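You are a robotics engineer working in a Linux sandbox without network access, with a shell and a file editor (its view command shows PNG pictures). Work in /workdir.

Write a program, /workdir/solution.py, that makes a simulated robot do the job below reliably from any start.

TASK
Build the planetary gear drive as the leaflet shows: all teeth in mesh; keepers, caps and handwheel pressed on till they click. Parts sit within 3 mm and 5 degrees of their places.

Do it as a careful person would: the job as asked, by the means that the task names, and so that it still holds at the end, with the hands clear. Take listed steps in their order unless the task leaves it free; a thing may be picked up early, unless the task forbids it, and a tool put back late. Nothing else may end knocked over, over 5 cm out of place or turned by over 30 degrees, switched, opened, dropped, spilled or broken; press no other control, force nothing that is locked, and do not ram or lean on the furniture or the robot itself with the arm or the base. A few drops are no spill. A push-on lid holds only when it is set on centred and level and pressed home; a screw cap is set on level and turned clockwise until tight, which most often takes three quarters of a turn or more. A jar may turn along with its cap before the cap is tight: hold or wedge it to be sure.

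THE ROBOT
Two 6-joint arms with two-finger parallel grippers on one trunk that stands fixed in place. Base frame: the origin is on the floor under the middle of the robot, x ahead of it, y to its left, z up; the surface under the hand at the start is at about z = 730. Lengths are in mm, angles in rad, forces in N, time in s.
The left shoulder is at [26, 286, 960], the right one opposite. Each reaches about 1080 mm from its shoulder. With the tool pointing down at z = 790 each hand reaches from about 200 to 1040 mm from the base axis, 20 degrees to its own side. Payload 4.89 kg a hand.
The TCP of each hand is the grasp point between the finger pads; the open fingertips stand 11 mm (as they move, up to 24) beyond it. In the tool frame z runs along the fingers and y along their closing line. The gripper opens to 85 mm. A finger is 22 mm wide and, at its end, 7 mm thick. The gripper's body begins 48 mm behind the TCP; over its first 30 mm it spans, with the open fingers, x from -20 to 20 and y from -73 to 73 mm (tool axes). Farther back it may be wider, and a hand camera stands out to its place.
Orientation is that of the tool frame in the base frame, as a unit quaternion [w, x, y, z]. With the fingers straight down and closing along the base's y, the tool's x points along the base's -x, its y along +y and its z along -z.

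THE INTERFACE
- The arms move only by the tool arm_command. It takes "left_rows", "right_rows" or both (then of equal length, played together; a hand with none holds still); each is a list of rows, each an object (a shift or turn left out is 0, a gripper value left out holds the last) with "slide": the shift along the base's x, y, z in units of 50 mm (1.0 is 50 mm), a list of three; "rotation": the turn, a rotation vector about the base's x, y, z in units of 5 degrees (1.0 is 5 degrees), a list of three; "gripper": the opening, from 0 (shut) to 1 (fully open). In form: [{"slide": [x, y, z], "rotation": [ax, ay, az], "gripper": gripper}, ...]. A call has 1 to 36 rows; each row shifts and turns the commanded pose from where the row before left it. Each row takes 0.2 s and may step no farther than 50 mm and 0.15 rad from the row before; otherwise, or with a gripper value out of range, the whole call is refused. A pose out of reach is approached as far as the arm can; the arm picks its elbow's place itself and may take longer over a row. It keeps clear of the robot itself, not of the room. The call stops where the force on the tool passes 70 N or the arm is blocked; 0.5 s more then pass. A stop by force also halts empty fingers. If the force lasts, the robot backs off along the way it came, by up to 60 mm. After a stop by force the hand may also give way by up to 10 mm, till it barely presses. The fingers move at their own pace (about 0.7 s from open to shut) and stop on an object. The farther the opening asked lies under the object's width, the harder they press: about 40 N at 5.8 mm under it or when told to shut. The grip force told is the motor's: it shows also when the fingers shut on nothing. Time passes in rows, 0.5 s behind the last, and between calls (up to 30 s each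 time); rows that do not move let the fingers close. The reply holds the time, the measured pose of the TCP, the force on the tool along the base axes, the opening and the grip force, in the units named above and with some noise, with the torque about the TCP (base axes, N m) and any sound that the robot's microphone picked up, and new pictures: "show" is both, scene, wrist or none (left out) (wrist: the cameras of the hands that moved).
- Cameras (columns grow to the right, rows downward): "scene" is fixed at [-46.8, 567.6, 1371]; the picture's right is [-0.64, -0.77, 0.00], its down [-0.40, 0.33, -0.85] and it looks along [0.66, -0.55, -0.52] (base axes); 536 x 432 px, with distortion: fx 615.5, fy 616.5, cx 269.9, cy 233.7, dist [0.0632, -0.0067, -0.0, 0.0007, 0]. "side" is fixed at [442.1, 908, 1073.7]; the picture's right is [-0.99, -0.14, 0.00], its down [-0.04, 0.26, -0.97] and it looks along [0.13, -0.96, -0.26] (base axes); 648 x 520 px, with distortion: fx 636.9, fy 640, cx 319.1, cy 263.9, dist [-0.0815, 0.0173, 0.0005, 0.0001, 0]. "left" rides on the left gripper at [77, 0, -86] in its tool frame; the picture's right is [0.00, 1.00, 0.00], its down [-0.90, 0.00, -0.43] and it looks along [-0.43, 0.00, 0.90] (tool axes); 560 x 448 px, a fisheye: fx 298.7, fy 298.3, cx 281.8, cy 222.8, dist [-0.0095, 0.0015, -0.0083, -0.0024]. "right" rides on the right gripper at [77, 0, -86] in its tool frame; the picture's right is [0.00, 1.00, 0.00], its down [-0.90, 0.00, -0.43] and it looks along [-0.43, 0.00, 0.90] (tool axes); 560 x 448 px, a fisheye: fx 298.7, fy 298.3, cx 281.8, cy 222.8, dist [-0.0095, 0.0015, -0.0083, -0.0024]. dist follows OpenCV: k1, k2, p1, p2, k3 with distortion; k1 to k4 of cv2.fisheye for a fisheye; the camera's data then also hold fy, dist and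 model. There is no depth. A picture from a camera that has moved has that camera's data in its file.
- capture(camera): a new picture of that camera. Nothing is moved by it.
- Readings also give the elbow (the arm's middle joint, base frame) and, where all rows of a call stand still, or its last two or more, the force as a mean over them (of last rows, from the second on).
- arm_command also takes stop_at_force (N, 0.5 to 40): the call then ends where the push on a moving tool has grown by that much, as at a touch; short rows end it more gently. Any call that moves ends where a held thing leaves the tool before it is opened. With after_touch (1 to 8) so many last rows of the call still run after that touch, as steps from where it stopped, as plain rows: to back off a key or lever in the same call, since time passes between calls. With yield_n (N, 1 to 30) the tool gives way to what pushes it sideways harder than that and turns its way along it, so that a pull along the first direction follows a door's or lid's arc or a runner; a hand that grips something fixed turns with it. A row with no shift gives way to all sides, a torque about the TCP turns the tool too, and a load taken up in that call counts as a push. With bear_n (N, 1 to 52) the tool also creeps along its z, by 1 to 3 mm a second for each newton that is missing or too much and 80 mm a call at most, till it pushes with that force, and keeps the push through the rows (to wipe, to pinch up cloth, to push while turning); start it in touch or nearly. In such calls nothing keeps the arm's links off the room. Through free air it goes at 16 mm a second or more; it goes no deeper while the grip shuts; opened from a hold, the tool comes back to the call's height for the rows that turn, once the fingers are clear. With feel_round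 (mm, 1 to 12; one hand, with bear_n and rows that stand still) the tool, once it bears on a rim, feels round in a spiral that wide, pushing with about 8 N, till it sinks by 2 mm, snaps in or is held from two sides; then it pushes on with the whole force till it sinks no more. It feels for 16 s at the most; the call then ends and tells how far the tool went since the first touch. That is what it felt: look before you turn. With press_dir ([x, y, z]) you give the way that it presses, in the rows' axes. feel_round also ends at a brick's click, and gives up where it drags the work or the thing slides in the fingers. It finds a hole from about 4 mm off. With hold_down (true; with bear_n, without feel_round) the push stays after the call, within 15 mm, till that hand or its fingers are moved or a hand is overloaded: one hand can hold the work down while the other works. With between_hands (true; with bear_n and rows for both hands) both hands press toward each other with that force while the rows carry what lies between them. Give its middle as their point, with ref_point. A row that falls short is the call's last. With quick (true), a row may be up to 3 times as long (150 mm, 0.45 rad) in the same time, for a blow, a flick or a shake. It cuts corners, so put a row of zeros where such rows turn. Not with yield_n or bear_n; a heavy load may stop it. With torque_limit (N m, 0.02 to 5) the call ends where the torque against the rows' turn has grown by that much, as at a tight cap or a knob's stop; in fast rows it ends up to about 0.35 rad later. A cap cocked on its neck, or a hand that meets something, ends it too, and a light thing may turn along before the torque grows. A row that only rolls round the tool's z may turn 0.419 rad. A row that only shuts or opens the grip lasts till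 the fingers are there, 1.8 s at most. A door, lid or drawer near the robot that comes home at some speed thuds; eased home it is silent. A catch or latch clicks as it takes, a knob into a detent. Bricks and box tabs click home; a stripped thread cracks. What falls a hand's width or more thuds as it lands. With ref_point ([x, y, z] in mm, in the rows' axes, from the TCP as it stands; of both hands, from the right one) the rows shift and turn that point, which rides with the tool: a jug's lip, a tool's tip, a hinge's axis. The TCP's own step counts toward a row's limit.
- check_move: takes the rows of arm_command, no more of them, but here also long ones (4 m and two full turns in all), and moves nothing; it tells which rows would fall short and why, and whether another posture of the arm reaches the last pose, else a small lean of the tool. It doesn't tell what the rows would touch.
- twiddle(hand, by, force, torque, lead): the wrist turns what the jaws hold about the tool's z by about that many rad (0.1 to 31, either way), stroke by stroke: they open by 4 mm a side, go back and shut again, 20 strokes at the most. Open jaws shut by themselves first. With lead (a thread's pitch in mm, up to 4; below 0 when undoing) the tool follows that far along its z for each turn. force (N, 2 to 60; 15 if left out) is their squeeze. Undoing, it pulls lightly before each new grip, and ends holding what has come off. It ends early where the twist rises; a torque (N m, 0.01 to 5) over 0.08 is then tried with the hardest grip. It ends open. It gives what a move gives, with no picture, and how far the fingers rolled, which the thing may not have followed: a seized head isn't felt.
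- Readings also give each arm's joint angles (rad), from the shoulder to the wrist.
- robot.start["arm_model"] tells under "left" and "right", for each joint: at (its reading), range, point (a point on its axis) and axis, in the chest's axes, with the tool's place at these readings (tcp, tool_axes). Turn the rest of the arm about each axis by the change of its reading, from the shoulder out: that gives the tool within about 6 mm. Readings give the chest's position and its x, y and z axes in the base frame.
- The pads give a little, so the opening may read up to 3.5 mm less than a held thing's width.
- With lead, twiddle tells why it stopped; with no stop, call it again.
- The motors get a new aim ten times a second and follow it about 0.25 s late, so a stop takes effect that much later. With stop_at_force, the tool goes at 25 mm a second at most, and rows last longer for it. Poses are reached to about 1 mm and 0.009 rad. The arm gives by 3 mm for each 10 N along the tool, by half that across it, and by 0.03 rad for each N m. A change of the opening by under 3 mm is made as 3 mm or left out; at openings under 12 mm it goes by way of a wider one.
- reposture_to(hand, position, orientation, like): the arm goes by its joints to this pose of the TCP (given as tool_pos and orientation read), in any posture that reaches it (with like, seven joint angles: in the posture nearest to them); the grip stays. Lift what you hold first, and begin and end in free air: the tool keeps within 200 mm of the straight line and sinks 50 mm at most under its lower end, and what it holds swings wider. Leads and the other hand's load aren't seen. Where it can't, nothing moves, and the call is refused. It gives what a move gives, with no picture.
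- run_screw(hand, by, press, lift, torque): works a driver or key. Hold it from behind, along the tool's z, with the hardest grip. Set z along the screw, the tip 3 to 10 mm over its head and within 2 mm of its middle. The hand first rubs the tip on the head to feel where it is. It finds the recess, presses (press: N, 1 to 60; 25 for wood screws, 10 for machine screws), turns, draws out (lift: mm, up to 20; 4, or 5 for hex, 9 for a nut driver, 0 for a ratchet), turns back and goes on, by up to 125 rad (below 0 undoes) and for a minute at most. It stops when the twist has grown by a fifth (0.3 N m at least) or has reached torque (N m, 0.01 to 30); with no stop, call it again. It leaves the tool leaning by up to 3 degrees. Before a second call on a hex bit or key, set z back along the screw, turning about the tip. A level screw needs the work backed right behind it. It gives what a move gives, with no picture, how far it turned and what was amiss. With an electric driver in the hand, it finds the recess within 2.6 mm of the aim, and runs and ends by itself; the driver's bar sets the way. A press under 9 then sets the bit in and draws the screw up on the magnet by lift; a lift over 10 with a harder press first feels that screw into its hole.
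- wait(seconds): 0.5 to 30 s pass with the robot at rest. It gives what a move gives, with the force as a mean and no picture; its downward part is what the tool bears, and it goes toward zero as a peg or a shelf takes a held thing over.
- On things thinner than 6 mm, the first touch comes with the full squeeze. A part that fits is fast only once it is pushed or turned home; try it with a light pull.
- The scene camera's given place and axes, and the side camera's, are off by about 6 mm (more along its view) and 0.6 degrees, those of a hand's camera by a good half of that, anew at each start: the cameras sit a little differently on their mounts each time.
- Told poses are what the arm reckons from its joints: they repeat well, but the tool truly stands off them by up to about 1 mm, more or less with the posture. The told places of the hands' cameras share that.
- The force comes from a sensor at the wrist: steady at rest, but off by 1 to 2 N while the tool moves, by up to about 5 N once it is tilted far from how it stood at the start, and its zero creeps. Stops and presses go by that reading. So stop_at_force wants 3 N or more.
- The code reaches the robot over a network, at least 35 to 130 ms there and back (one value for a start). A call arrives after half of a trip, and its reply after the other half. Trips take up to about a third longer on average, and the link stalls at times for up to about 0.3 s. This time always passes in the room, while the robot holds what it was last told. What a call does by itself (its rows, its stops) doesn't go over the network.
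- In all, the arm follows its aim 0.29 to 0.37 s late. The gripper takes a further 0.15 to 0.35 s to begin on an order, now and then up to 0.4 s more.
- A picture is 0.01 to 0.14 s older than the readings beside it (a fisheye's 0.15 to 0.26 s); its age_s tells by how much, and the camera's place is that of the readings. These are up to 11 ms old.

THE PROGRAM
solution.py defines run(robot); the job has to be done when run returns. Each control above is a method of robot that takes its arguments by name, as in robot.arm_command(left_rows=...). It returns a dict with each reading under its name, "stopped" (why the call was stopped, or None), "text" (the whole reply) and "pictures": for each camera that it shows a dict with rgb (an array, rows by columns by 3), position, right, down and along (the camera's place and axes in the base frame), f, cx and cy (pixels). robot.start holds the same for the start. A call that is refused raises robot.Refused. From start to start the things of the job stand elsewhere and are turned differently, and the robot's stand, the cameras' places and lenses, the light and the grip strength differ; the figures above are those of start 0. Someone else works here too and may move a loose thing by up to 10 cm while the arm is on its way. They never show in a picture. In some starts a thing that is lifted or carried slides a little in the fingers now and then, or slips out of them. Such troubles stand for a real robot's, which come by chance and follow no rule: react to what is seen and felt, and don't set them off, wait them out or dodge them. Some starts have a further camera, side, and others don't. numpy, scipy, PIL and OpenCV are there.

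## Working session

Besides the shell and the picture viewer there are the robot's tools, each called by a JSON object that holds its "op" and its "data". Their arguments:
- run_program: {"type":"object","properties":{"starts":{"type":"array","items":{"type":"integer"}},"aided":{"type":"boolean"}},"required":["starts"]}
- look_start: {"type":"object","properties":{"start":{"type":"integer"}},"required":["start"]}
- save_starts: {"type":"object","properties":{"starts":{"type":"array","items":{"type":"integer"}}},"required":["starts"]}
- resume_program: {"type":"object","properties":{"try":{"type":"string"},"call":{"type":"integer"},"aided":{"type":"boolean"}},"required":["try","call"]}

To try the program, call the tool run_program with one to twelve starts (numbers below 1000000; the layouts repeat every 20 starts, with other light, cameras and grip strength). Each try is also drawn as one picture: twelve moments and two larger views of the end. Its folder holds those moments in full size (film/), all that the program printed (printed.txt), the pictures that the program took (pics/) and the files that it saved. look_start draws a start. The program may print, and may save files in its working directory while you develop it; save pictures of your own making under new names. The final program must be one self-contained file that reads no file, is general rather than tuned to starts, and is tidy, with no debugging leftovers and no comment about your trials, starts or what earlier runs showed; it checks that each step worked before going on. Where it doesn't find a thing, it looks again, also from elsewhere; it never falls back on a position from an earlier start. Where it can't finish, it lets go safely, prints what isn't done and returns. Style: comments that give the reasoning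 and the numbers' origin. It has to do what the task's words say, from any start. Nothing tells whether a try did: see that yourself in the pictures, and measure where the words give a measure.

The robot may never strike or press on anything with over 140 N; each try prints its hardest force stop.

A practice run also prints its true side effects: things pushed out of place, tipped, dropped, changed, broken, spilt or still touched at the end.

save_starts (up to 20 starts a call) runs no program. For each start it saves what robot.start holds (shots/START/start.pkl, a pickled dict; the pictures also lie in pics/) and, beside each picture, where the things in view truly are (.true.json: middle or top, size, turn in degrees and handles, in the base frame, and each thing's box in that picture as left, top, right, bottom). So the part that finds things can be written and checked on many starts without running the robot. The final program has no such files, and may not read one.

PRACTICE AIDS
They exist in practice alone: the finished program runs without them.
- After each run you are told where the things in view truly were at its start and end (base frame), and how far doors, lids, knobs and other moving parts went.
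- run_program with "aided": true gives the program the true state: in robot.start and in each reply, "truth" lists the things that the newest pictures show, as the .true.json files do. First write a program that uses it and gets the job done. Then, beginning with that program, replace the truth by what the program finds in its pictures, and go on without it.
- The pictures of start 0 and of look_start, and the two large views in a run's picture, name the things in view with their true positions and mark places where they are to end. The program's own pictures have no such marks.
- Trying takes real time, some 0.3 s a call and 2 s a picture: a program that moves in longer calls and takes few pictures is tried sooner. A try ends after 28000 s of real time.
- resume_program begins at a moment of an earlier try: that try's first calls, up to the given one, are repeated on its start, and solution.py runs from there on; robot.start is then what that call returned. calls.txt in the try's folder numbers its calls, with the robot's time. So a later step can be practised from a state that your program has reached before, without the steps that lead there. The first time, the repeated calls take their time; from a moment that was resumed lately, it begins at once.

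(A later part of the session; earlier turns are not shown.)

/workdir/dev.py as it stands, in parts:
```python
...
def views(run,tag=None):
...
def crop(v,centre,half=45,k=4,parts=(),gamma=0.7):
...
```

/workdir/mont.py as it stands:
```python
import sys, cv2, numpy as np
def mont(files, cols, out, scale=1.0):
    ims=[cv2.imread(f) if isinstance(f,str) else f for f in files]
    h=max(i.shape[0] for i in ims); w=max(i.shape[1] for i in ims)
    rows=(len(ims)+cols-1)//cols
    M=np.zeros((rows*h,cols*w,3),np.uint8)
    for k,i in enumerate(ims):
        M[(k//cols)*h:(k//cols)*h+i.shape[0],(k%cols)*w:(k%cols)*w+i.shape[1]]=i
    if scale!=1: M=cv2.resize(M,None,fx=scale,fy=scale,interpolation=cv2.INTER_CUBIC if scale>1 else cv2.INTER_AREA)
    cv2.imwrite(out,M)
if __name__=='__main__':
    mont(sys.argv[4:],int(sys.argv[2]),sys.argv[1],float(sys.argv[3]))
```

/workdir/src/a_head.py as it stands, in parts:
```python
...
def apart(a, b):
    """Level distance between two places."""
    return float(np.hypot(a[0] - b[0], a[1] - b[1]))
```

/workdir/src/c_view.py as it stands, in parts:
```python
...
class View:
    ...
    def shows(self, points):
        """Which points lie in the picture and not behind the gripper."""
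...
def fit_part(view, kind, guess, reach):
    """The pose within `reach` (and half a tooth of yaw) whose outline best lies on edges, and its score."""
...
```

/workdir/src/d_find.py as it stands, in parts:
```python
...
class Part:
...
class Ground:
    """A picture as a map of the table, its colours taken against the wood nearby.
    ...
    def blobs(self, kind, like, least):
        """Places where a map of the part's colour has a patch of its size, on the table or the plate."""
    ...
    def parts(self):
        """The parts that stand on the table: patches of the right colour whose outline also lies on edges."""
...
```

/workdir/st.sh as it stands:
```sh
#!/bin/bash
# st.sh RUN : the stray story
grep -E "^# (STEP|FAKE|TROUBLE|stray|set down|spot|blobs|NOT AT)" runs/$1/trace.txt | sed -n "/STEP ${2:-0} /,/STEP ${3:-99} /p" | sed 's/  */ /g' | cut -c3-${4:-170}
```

```bash
cd /workdir && ./st.sh 021_start0 0 99 120 | grep -v "^blobs.*\[\]" | awk '/^stray [a-z]* \[/{ if ($0 ~ /\[ ?-0|\[ ?0.[0-2][0-9]* +-?0.[0-2]/ && 0) next} {print}' | grep -v "^blobs" | head -150 | cut -c1-110 | awk '{printf "%s | ", $0; if (NR%2==0) print ""}'
```

```text
STEP 0 after call 62 | FAKE DROP bearing 3 5 | 
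TROUBLE fake drop | stray bearing [592.41 31.38 743.06] axis [-0.01 0.02 1. ] [0.74 0.48] | 
stray grip [592.41 31.38 763.26] [24.52 0. -0.24] 22 6.0 cost 0.57 room 3.29 1.43 | spot [520. 180. 730.] 36.69 | 
set down [520.26 180.11 734.5 ] [-0.6 -0.2 0.5] | stray bearing [521.08 180.96 735.06] axis [-0.04 -0.01 1. ] [0.58 0.49] | 
STEP 1 after call 129 | FAKE DROP bearing 9 9 | 
TROUBLE fake drop | stray bearing [512.58 40.27 740.55] axis [-0.99 -0.03 -0.11] [-0.17 0.08] | 
stray bearing [512.83 41.71 740.51] axis [-1. 0.01 -0.06] [-0.16 0.07] | stray bearing [512.06 41.61 740.85] axis [-0.98 0.04 -0.19] [-0.21 0.06] | 
stray bearing [473.42 18.57 735.51] axis [ 0.08 0.06 -1. ] [-0.23 0.07] | stray bearing [604.11 43.07 765.09] axis [0.96 0.02 0.27] [-0.09 -0.09] | 
stray bearing [ 777.54 -158.46 740.6 ] axis [-0.99 -0.05 -0.12] [-0.3 -0.02] | stray bearing [614.8 136.55 793.63] axis [-0.97 0. -0.25] [-0.13 -0.05] | 
stray bearing [ 408.09 -105.85 783.44] axis [ 0.96 -0.02 0.27] [-0.19 -0.09] | stray bearing [ 763.36 -231.46 740.11] axis [ 1. -0.08 0.02] [-0.2 0.03] | 
stray bearing [627.89 -77.85 740.94] axis [-0.99 0.01 -0.13] [-0.09 -0.05] | stray bearing [ 596.53 -135.17 791.56] axis [ 0. -0.76 -0.65] [ 0.08 -0.08] | 
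stray bearing [ 606.09 -208.92 784.81] axis [-0.95 -0.01 -0.32] [-0.2 -0.06] | stray bearing [468.01 22.66 741.57] axis [-0.99 -0.01 -0.17] [-0.18 0.05] | 
stray bearing [665.88 -97.88 740.64] axis [ 0.01 -0.99 -0.14] [-0.36 0.03] | stray bearing [701.49 160.15 742.04] axis [-0.56 -0.7 -0.45] [-0.3 0.09] | 
stray bearing [682.41 182.22 741.97] axis [-0.77 -0.46 -0.44] [-0.29 0.07] | stray bearing [ 699.98 -295.8 753.55] axis [-0.97 -0.07 -0.24] [-0. 0.11] | 
stray bearing [ 687.3 -297.59 755.34] axis [0.95 0.04 0.3 ] [-0.1 0.08] | stray bearing [671.49 448.2 742.34] axis [-0.03 -1. -0.07] [0.56 0.01] | 
stray grip [671.49 448.2 766.54] [87.9 0. 60. ] 22 2.5 cost 3.11 room 50.0 -55.5 | TROUBLE the fingers closed to 13 mm on the bearing | 
stray bearing [477.79 260.87 785.28] axis [0.96 0.07 0.27] [-0.26 -0.05] | stray bearing [456.64 227.08 741.28] axis [ 0.98 -0. 0.2 ] [-0.32 -0.07] | 
stray bearing [514.69 42.31 740.07] axis [-0.08 1. -0.01] [-0.22 0.02] | stray bearing [615.69 135.49 790.3 ] axis [-0.95 0.01 -0.31] [-0.12 -0.07] | 
stray bearing [625.11 105.42 744.53] axis [ 0. 1. -0.08] [-0.32 0.04] | stray bearing [471.82 23.26 740.1 ] axis [-0.01 1. -0.02] [-0.23 0.02] | 
stray bearing [605.2 44.75 747.71] axis [-0.98 -0.08 -0.2 ] [-0.09 -0.1 ] | stray bearing [579.63 116.66 741.61] axis [ 0.01 -1. 0.09] [-0.37 0.06] | 
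stray bearing [ 594.02 -129.3 785.94] axis [-0.21 -0.72 -0.66] [ 0.03 -0.1 ] | stray bearing [ 604.44 -212.1 787.37] axis [ 0.95 -0.01 0.31] [-0.18 -0.07] | 
stray bearing [406.07 -99.3 780.09] axis [ 0.95 -0.01 0.31] [-0.24 -0.06] | stray bearing [ 764.97 -235.89 740.09] axis [ 0.01 -1. 0.01] [-0.22 -0.02] | 
stray bearing [627.16 -78.69 740.87] axis [-0.98 -0.01 -0.19] [-0.08 -0.06] | stray bearing [667.78 450.4 740.78] axis [ 0.2 0.97 -0.16] [ 0.64 -0.06] | 
stray grip [666.34 443.82 763.76] [-102.3 -20.55 60. ] 22 6.0 cost 1.91 room 50.0 -52.68 | TROUBLE the fingers closed to 14 mm on the bearing | 
stray bearing [483.39 267.34 741.54] axis [-0.98 0.03 -0.21] [-0.34 0.04] | stray bearing [458.4 239.39 740.79] axis [-0.99 0.02 -0.17] [-0.33 -0.06] | 
stray bearing [512.47 40.11 740.49] axis [1. 0.01 0.1 ] [-0.19 0.06] | stray bearing [635.86 149.32 771.57] axis [-0. 0.77 -0.64] [-0.06 -0.07] | 
stray bearing [471.31 23.09 740.12] axis [-0.09 1. -0.02] [-0.23 0.02] | stray bearing [608.49 41.78 766.03] axis [-0.95 -0.07 -0.3 ] [-0.03 -0.09] | 
stray bearing [ 778.22 -161.99 742.12] axis [-0.99 -0.14 -0.06] [-0.34 0.01] | stray bearing [ 594.66 -132.18 787.83] axis [-0.03 -0.75 -0.66] [ 0.08 -0.08] | 
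stray bearing [ 605.3 -210.49 788.32] axis [-0.95 -0.01 -0.32] [-0.18 -0.07] | stray bearing [ 401.79 -107.37 792.09] axis [ 0.95 -0.07 0.3 ] [-0.16 -0.05] | 
stray bearing [ 763.17 -235.05 740.32] axis [-1. -0.06 -0.08] [-0.22 0.06] | stray bearing [404.77 -88.71 784.49] axis [ 0.97 -0.01 0.25] [-0.21 -0.06] | 
stray bearing [665.2 451.36 742.9 ] axis [ 0.32 0.89 -0.33] [ 0.63 -0.08] | stray grip [664.02 448.02 766.76] [-109.5 -10.63 60. ] 22 2.5 cost 2.36 room 50.0 -49.61 | 
TROUBLE the fingers closed to 14 mm on the bearing | stray bearing [469.76 235.36 790.54] axis [-0.93 0.04 -0.35] [-0.14 -0.04] | 
stray bearing [483.7 245.91 790.95] axis [-0.92 -0.02 -0.39] [-0.08 -0.08] | stray bearing [513.33 42.19 740.3 ] axis [-0.21 0.98 -0.05] [-0.2 0.02] | 
stray bearing [614.91 137.8 792.84] axis [-0.96 -0.02 -0.26] [-0.14 -0.06] | stray bearing [473.86 19.64 737.27] axis [-0.03 0.27 0.96] [-0.22 0.05] | 
stray bearing [606.02 43.58 744.91] axis [-0.98 -0.01 -0.19] [-0.09 -0.08] | stray bearing [ 786.32 -145.68 791.48] axis [-0.96 0.06 -0.29] [-0.18 -0.05] | 
stray bearing [ 594.92 -132.17 794.26] axis [-0.57 0.04 -0.82] [ 0.09 -0.09] | stray bearing [ 604.2 -207.19 788.16] axis [ 0.95 -0.03 0.31] [-0.18 -0.06] | 
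stray bearing [ 409.59 -103.31 791.3 ] axis [ 0.95 -0.12 0.27] [-0.09 -0.1 ] | stray bearing [ 763.2 -233.76 740.47] axis [-0.99 -0.06 -0.09] [-0.2 0.05] | 
stray bearing [665.62 448.17 744.13] axis [-0.01 -1. 0.02] [ 0.56 -0.02] | stray grip [665.62 448.17 768.32] [89.69 0. 60. ] 22 6.0 cost 2.86 room 50.0 -50.22 | 
TROUBLE the fingers closed to 13 mm on the bearing | stray bearing [483.12 260.49 741.19] axis [-0.97 0. -0.23] [-0.31 0.02] | 
stray bearing [462.15 234.49 784.31] axis [ 0.98 -0.01 0.21] [-0.27 -0.09] | stray bearing [512.62 40.61 741. ] axis [-0.99 0.02 -0.13] [-0.16 0.06] | 
stray bearing [615.51 136.93 790.73] axis [-0.95 -0.01 -0.3 ] [-0.11 -0.06] | stray bearing [468.62 21. 740.54] axis [-0.99 -0.02 -0.11] [-0.18 0.07] | 
stray bearing [ 790.73 -142.53 786.45] axis [-0.97 0.02 -0.23] [-0.18 -0.06] | stray bearing [ 594.04 -128.56 790.12] axis [-0.85 0.04 -0.52] [ 0.08 -0.08] | 
stray bearing [ 380.84 -101.13 740.47] axis [1. 0. 0.09] [-0.32 -0.06] | stray bearing [ 763.1 -234.67 740.37] axis [-0.99 -0.09 -0.08] [-0.23 0.06] | 
stray bearing [675.4 448.03 743.92] axis [-0.06 -1. -0.08] [0.58 0. ] | stray grip [675.4 448.03 768.12] [86.85 0. 60. ] 22 2.5 cost 3.05 room 50.0 -58.45 | 
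TROUBLE the fingers closed to 13 mm on the bearing | stray bearing [469.37 237.01 791.17] axis [-0.96 0.04 -0.27] [-0.15 -0.05] | 
stray bearing [501.56 252.94 773.77] axis [-0.22 0.98 -0.05] [-0.04 -0.08] | stray bearing [514.9 42.33 740.12] axis [-0. 1. -0.02] [-0.21 0.01] | 
stray bearing [611.93 136.92 787.31] axis [ 0.96 -0.02 0.27] [-0.15 -0.09] | stray bearing [626.52 92.4 743.92] axis [-0.98 -0.02 -0.21] [-0.07 -0.09] | 
stray bearing [468.79 20. 740.51] axis [-0.99 -0.01 -0.1 ] [-0.18 0.09] | stray bearing [606.06 44.66 744.73] axis [-0.98 -0.01 -0.22] [-0.09 -0.09] | 
stray bearing [ 778.47 -160.2 740.44] axis [0.99 0.11 0.01] [-0.34 0. ] | stray bearing [ 592.44 -129.41 790.03] axis [ 0.96 -0.05 0.27] [ 0.09 -0.1 ] | 
stray bearing [ 605.75 -204.2 786.13] axis [ 0.95 -0.02 0.3 ] [-0.22 -0.06] | stray bearing [ 391.28 -103.26 741.89] axis [0.99 0. 0.15] [-0.31 -0.06] | 
stray bearing [ 764.25 -233.7 735.96] axis [-0.14 -0.01 0.99] [-0.22 0.02] | stray bearing [694.16 166.42 742.11] axis [-0.62 -0.62 -0.47] [-0.27 0.1 ] | 
stray bearing [682.13 182.47 742.27] axis [-0.75 -0.49 -0.45] [-0.26 0.07] | stray bearing [ 672.93 -113.69 794.61] axis [-0.98 0. -0.18] [-0.16 -0.13] | 
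stray bearing [468.2 20.15 740.74] axis [-0.99 0.02 -0.16] [-0.24 0.09] | stray bearing [627.16 -77.28 740.78] axis [-0.99 0.01 -0.16] [-0.09 -0.06] | 
stray bearing [ 694.91 -321.3 742.93] axis [ 0.97 -0.01 0.23] [-0.01 0.04] | stray bearing [ 695. -297.59 766.51] axis [ 0.25 0.84 -0.49] [-0. -0.09] | 
STEP 2 after call 1180 | FAKE DROP bearing 5 5 | 
TROUBLE fake drop | stray bearing [549.52 98.74 741.94] axis [-0.99 0. -0.11] [-0.1 0.18] | 
stray bearing [549.76 97.3 744.87] axis [-1. -0.02 -0.04] [-0.11 0.14] | stray bearing [606.8 45.02 770.32] axis [ 0.23 -0.18 0.96] [0.47 0.29] | 
stray grip [606.8 45.02 789.52] [-39.44 0. 17.16] 22 6.0 cost 0.11 room 5.91 1.89 | spot [520. 180. 730.] 36.79 | 
set down [519.83 179.99 737.85] [-0.7 0.4 0.3] | stray bearing [520.34 179.27 735.1 ] axis [-0.05 0.03 1. ] [0.56 0.49] | 
STEP 3 after call 1266 | stray bearing [493.39 239.91 790.26] axis [ 0.92 -0.04 0.4 ] [-0.03 -0.07] | 
stray bearing [518.97 61.27 768.58] axis [-0.92 -0.05 -0.38] [-0.27 0.02] | stray bearing [537.44 47.06 740.95] axis [0.97 0. 0.23] [-0.33 0.18] | 
stray bearing [483.79 265.96 741.57] axis [-0.97 -0.01 -0.22] [-0.33 0.03] | stray bearing [447.41 241.22 740.87] axis [ 0.99 -0. 0.14] [-0.32 -0.06] | 
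stray bearing [512.74 39.78 740.6 ] axis [-0.99 0.05 -0.13] [-0.17 0.05] | stray bearing [623.53 132.76 787.45] axis [-0.95 0. -0.3 ] [-0.07 -0.1 ] | 
stray bearing [ 787.46 -143.24 791.74] axis [-0.94 0.15 -0.32] [-0.17 -0.07] | stray bearing [582.28 117.13 741.88] axis [-0.01 -1. 0.09] [-0.4 0.06] | 
stray bearing [468.83 21.81 740.62] axis [-0.99 0.04 -0.13] [-0.14 0.08] | stray bearing [ 602.58 -131.64 773.33] axis [ 0.91 -0.01 0.41] [-0.02 -0.08] | 
stray bearing [391.42 -99.48 741.12] axis [0.99 0. 0.16] [-0.31 -0.05] | stray bearing [ 762.85 -234.01 740.65] axis [-0.99 -0.03 -0.13] [-0.14 0.05] | 
stray bearing [624.73 -77.18 740.94] axis [0.98 0.06 0.21] [-0.08 -0.08] | stray bearing [696.92 163.07 742.41] axis [-0.59 -0.66 -0.47] [-0.28 0.09] | 
stray bearing [682.86 277.08 775.68] axis [ 0.49 -0.85 0.21] [-0.04 -0.03] | stray bearing [663.7 -99.14 741.14] axis [0.01 1. 0.09] [-0.34 0.01] | 
stray bearing [468.61 20.41 740.59] axis [-0.99 0.06 -0.12] [-0.21 0.08] | stray bearing [624.79 -77.34 740.96] axis [0.99 0.01 0.16] [-0.09 -0.09] | 
stray bearing [668.25 450.69 741.03] axis [ 0.2 0.95 -0.24] [ 0.63 -0.06] | stray grip [667.29 445.48 764.48] [-100.52 -16.01 60. ] 22 6.0 cost 2.34 room 50.0 -53.66 | 
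TROUBLE the fingers closed to 12 mm on the bearing | stray bearing [447.59 251.56 741.46] axis [0.99 0. 0.13] [-0.32 -0.07] | 
stray bearing [512.42 41.66 740.73] axis [-0.99 -0.02 -0.16] [-0.21 0.05] | stray bearing [545.26 563.89 744.48] axis [ 0.01 -0.98 0.18] [0.02 0.17] | 
stray bearing [614.56 133.56 790.66] axis [ 0.97 -0.02 0.22] [-0.14 -0.08] | stray bearing [468.81 19.6 740.51] axis [-0.99 -0.02 -0.1 ] [-0.16 0.08] | 
stray bearing [ 803.1 -159.86 787.69] axis [-0.93 -0.06 -0.36] [-0.01 -0.06] | stray bearing [ 598.8 -128.81 783.15] axis [ 0.04 -0.81 -0.59] [ 0.05 -0.1 ] | 
stray bearing [ 410.48 -103.08 786.67] axis [ 0.94 -0.07 0.34] [-0.1 -0.08] | stray bearing [ 762.93 -232.41 740.61] axis [-0.99 -0.02 -0.13] [-0.18 0.05] | 
```

```bash
cd /workdir && python3 - <<'E'
from dev import *
V=views('021_start0','search')
print(len(V)); print(V[0].info['truth'][:2])
ims=[]
for v in V:
    for t in v.info['truth'] or []:
        if t['name']=='ball bearing' and t['centre'][0]<330 and v.shows(np.array([t['centre']],float))[0]:
            print(v.info['n'],t['centre'],v.at.round(),end='; '); ims.append(crop(v,t['centre'],half=60,k=2))
cv2.imwrite('v/a.png',np.hstack(ims[:6]))
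E
grep "^# blobs" runs/021_start0/trace.txt | sed -n 3,28p | cut -c9-250 | sed 's/\.0\b//g; s/[][()]//g; s/, /,/g'
```

```text
189
[{'name': 'ball bearing', 'centre': [614.0, 181.0, 735.0], 'size': [22.0, 22.0, 11.0], 'yaw': 120.0, 'tilt': 0, 'foot_top_z': [730.0, 741.0]}, {'name': 'ball bearing', 'centre': [763.0, -57.0, 735.0], 'size': [22.0, 22.0, 11.0], 'yaw': -80.0, 'tilt': 0, 'foot_top_z': [730.0, 741.0]}]
557.75 -63.83 515,40,0.51,853,66,0.35,853,-193,0.34,868,73,0.31,722,162,0.3,868,-201,0.3,851,-124,0.29,853,-107,0.25
574.99   9.81 529,50,0.65,500,47,0.58,883,139,0.48,853,119,0.47,502,30,0.46,884,-128,0.44,853,-113,0.44,527,6,0.41,499,5,0.28,460,231
 514.99 -100.19 472,20,0.42,516,40,0.42
 684.99 -100.19 857,2,0.62,595,53,0.55,857,-191,0.52,780,-149,0.44,580,125,0.4,616,-105,0.39,992,-238,0.31,992,35,0.31,854,-135,0.3,854,
514.99 119.81 515,41,0.37,472,21,0.3
684.99 119.81 606,136,0.76,859,17,0.65,856,211,0.64,877,182,0.48,617,122,0.45,998,259,0.44,999,-15,0.43,600,152,0.42,590,208,0.4,856,-1
 354.99 -100.19 234,-301,0.5,236,-318,0.44,472,21,0.29,516,40,0.25
 514.99 -320.19 396,-105,0.4,768,-233,0.3,631,-87,0.26
 684.99 -320.19 973,-195,0.76,577,-127,0.64,991,-196,0.57,596,-213,0.45,956,-196,0.42,587,-113,0.36,855,-192,0.29,765,-232,0.27,855,-175,0.27
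354.99 119.81 235,-103,0.87,236,-86,0.78,236,-70,0.43,473,21,0.27,516,40,0.26
 354.99 -320.19 238,-526,0.7,238,-543,0.49,238,-509,0.28
514.99 339.81 683,449,0.67,650,570,0.62,651,449,0.61,546,468,0.56,715,448,0.54,546,568,0.5,546,586,0.43,603,573,0.38,650,550,0.36,603,5
684.99 339.81 996,212,0.82,973,214,0.76,657,450,0.65,723,449,0.64,845,515,0.58,799,516,0.54,957,215,0.47,597,572,0.43,686,572,0.37,654,
354.99 339.81 648,455,0.61,664,450,0.54,664,480,0.35,646,471,0.3
 574.99 -170.19 460,35,0.63,853,-191,0.54,885,-196,0.4,885,-34,0.39,460,51,0.36,851,-50,0.35,472,-15,0.32,514,41,0.32,470,21,0.32,901,-
 744.99 -170.19 1045,-106,0.63,669,-115,0.57,860,-192,0.53,1012,-115,0.49,1054,-306,0.41,1054,-34,0.38,857,-88,0.32,765,-233,0.32,857,-138,0.3
574.99 189.81 856,209,0.71,886,212,0.68,884,178,0.68,854,145,0.51,851,170,0.49,874,145,0.45,856,116,0.42,886,53,0.41,854,68,0.37,850,18
744.99 189.81 1058,163,0.72,859,212,0.64,705,157,0.51,684,178,0.48,859,154,0.48,659,267,0.47,722,148,0.43,1071,130,0.41,692,255,0.41,1055.
 414.99 -170.19 471,20,0.32,516,40,0.29,628,-80,0.26
 574.99 -390.19 460,-595,0.56,737,-595,0.52
 744.99 -390.19 675,-306,0.75,630,-594,0.56,663,-294,0.55,907,-595,0.52,860,-195,0.5,907,-196,0.5,1041,-520,0.36,672,-323,0.36,1053,-255,0.35
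414.99 189.81 473,20,0.27,516,40,0.26
 414.99 -390.19 299,-594,0.53,576,-597,0.52
574.99 409.81 822,519,0.72,796,516,0.67,839,519,0.62,653,452,0.62,720,449,0.58,543,568,0.56,601,568,0.53,652,574,0.52,601,517,0.5,545,4
744.99 409.81 967,514,0.75,666,422,0.64,932,516,0.64,726,451,0.64,950,516,0.62,916,517,0.59,860,215,0.58,906,218,0.54,800,520,0.52,664,
631.49 448.2  797,552,0.62,654,452,0.61,797,518,0.57,600,568,0.52,721,449,0.49,526,570,0.48,654,574,0.44,543,568,0.44,546,464,0.44,599,Traceback (most recent call last):
  File "<stdin>", line 9, in <module>
    return _nx.concatenate(arrs, 1, dtype=dtype, casting=casting)
           ~~~~~~~~~~~~~~~^^^^^^^^^^^^^^^^^^^^^^^^^^^^^^^^^^^^^^^
ValueError: need at least one array to concatenate
```

View /workdir/v/a.png

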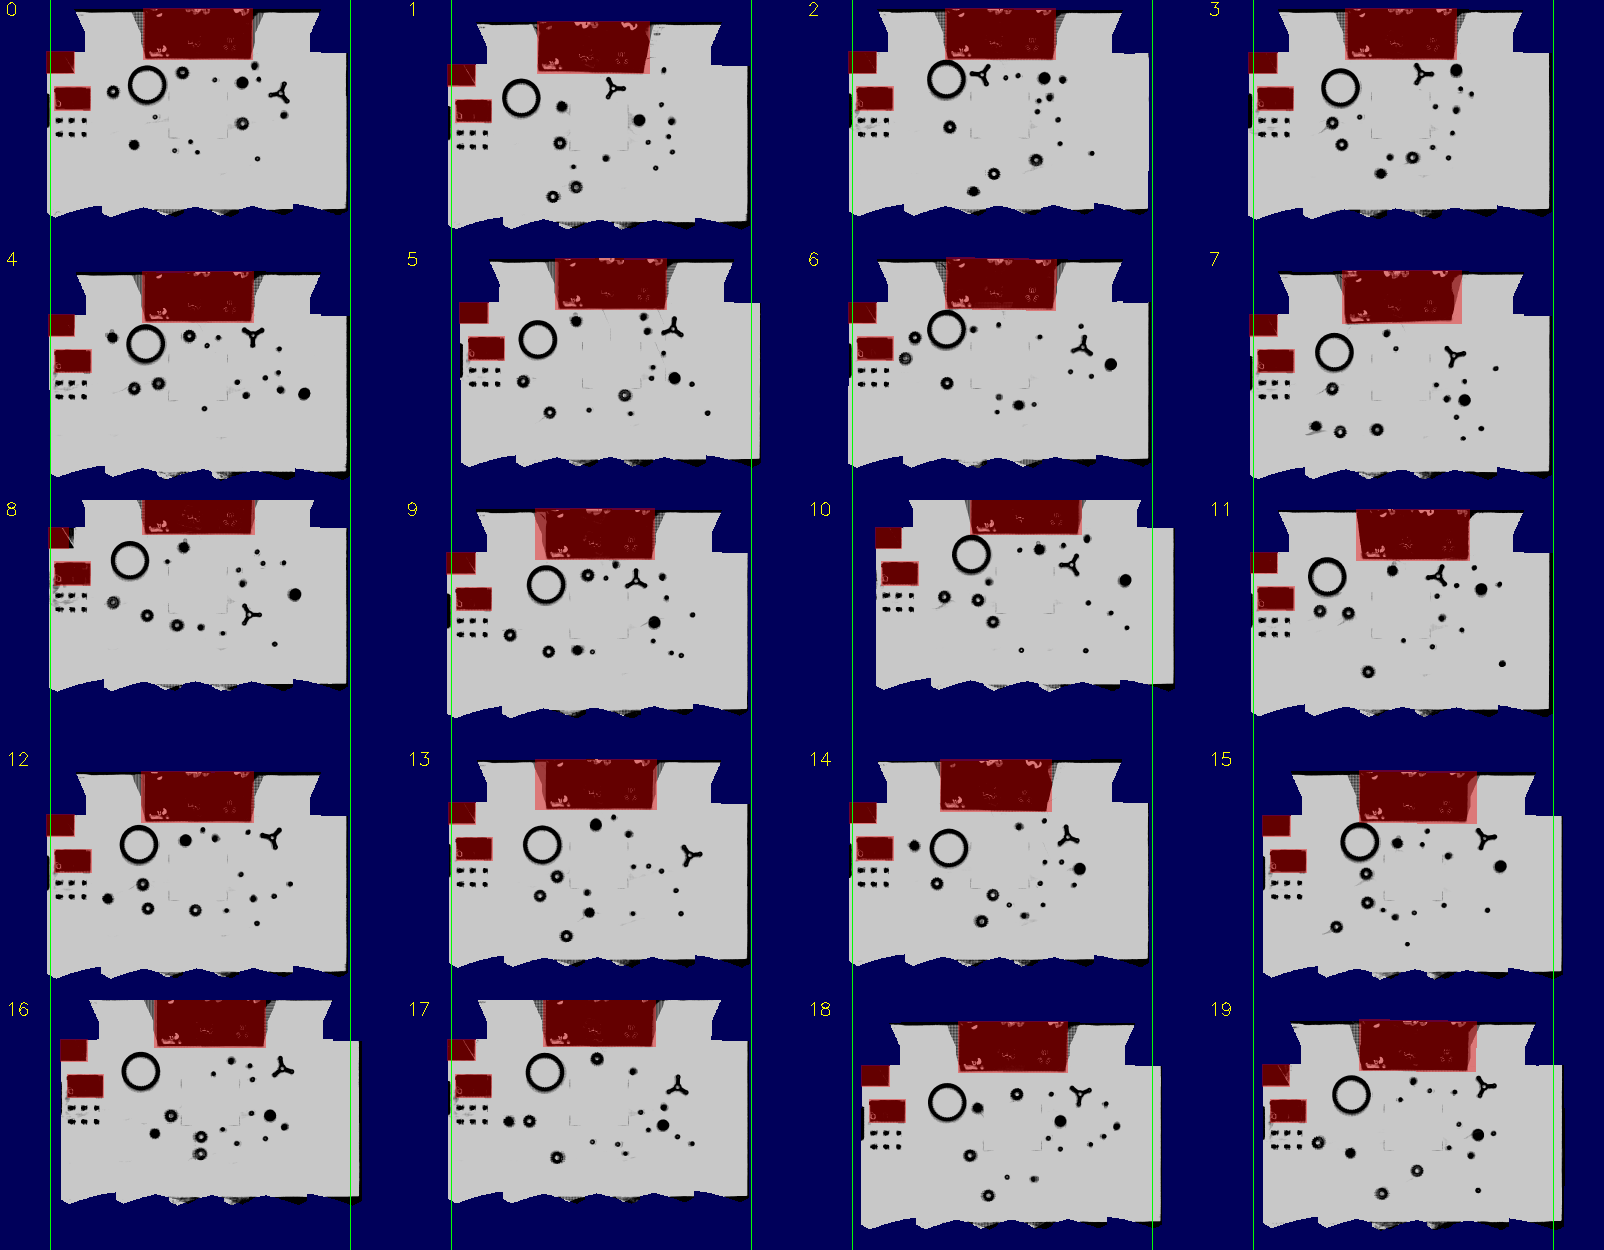

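```bash
cd /workdir && grep -E "^# stray [a-z]+ \[" runs/021_start1/trace.txt | grep -v grip | sed 's/  */ /g' | awk '{k=$3; sub(/.*\] \[/,""); printf "%s %s; ", k, $0}'; echo; ./st.sh 021_start1 5 7 130 | grep -v blobs; python3 - <<'E'
from dev import *
V=views('021_start1','over')
ims=[]
for v in V:
    if apart(v.at,(417,-147))<25:
        g=Ground(v,v.info['plate'])
        b=g.blobs('planet',np.where(g.shown,g.likeness['planet'],np.nan),0.3)
        for guess,c in b:
            if apart(guess,(417,-147))<25:
                pose,e=fit_part(v,'planet',guess,3); print(v.info['n'],guess,c,pose,e,[ (t['centre'],t['tilt']) for t in v.info['truth'] if apart(t['centre'],guess)<30], [(p.kind,p.pose[:2].round(),round(p.quality,2)) for p in g.parts() if apart(p.pose,guess)<40])
                ims.append(crop(v,pose,half=60,k=3,parts=[Part('planet',pose)]))
cv2.imwrite('v/a.png',np.hstack(ims[:4]))
E
```

```text
bearing 0.65 0.41]; bearing 0.78 0.43]; bearing 0.65 0.41]; bearing 0.77 0.46]; bearing 0.64 0.42]; bearing 0.67 0.42]; bearing 0.64 0.38]; planet 0.76 0.44]; planet 0.79 0.44]; planet 0.79 0.45]; planet 0.63 0.08]; planet 0.71 0.43]; planet 0.7 0.45]; planet 0.69 0.43]; sun 0.61 0.25]; sun 0.65 0.06]; sun 0.72 0.11]; sun 0.71 0.12]; sun 0.62 0.13]; sun 0.71 0.1 ]; sun 0.7 0.11]; sun 0.62 0.26]; ring 0.74 0.47]; ring 0.75 0.46]; keeper 0.8 0.41]; keeper 0.79 0.35]; keeper 0.58 0.59]; keeper 0.57 0.54]; keeper 0.58 0.53]; 
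STEP 5 after call 341
FAKE DROP planet 6 8
TROUBLE fake drop
stray planet [515.75 60.31 743.57] axis [-0.05 0. 1. ] [0.79 0.44]
stray grip [515.76 60.61 760.57] [-3.01 0. -2.64] 49.5 6.0 cost 0.33 room 20.38 1.67
spot [520. 200. 730.] 37.21
set down [520.19 200.12 736.5 ] [0.2 0.3 0.5]
stray planet [520.69 200.11 736.16] axis [-0.03 -0. 1. ] [0.79 0.45]
STEP 6 after call 406
FAKE DROP planet 6 7
TROUBLE fake drop
stray planet [510.64 -61.53 766.19] axis [-0.89 0.44 -0.04] [0.63 0.08]
stray grip [517.38 -64.55 780.38] [-26.42 -27.49 60. ] 49.5 6.0 cost 0.25 room 7.17 1.75
spot [ 420. -140. 730.] 37.54
set down [ 420.16 -140.04 754.36] [-2.1 -2.6 9.9]
stray planet [ 416.77 -146.78 736.25] axis [-0.03 -0. 1. ] [0.71 0.43]
NOT AT [ 416.77 -146.78 730. 2.08]
stray planet [ 416.68 -146.87 736.36] axis [-0.04 0.02 1. ] [0.7 0.45]
NOT AT [ 416.68 -146.87 730. 1.57]
stray planet [ 416.84 -147.05 736.12] axis [-0.04 0.02 1. ] [0.69 0.43]
STEP 7 after call 496
156 [ 415.93 -149.63  730.      0.  ] 0.4475628435611725 [ 416.69 -146.98  730.      0.1 ] 0.6785856189449395 [([416.0, -147.0, 736.0], 180)] []
162 [ 415.39 -150.39  730.      0.  ] 0.4210960268974304 [ 416.53 -146.88  730.      0.1 ] 0.6511227616602776 [([416.0, -147.0, 736.0], 180)] []
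168 [ 416.07 -149.93  730.      0.  ] 0.46496668457984924 [ 416.68 -147.05  730.      0.1 ] 0.6764376011781832 [([416.0, -147.0, 736.0], 180)] [('planet', array([ 417., -147.]), np.float64(0.31))]
```

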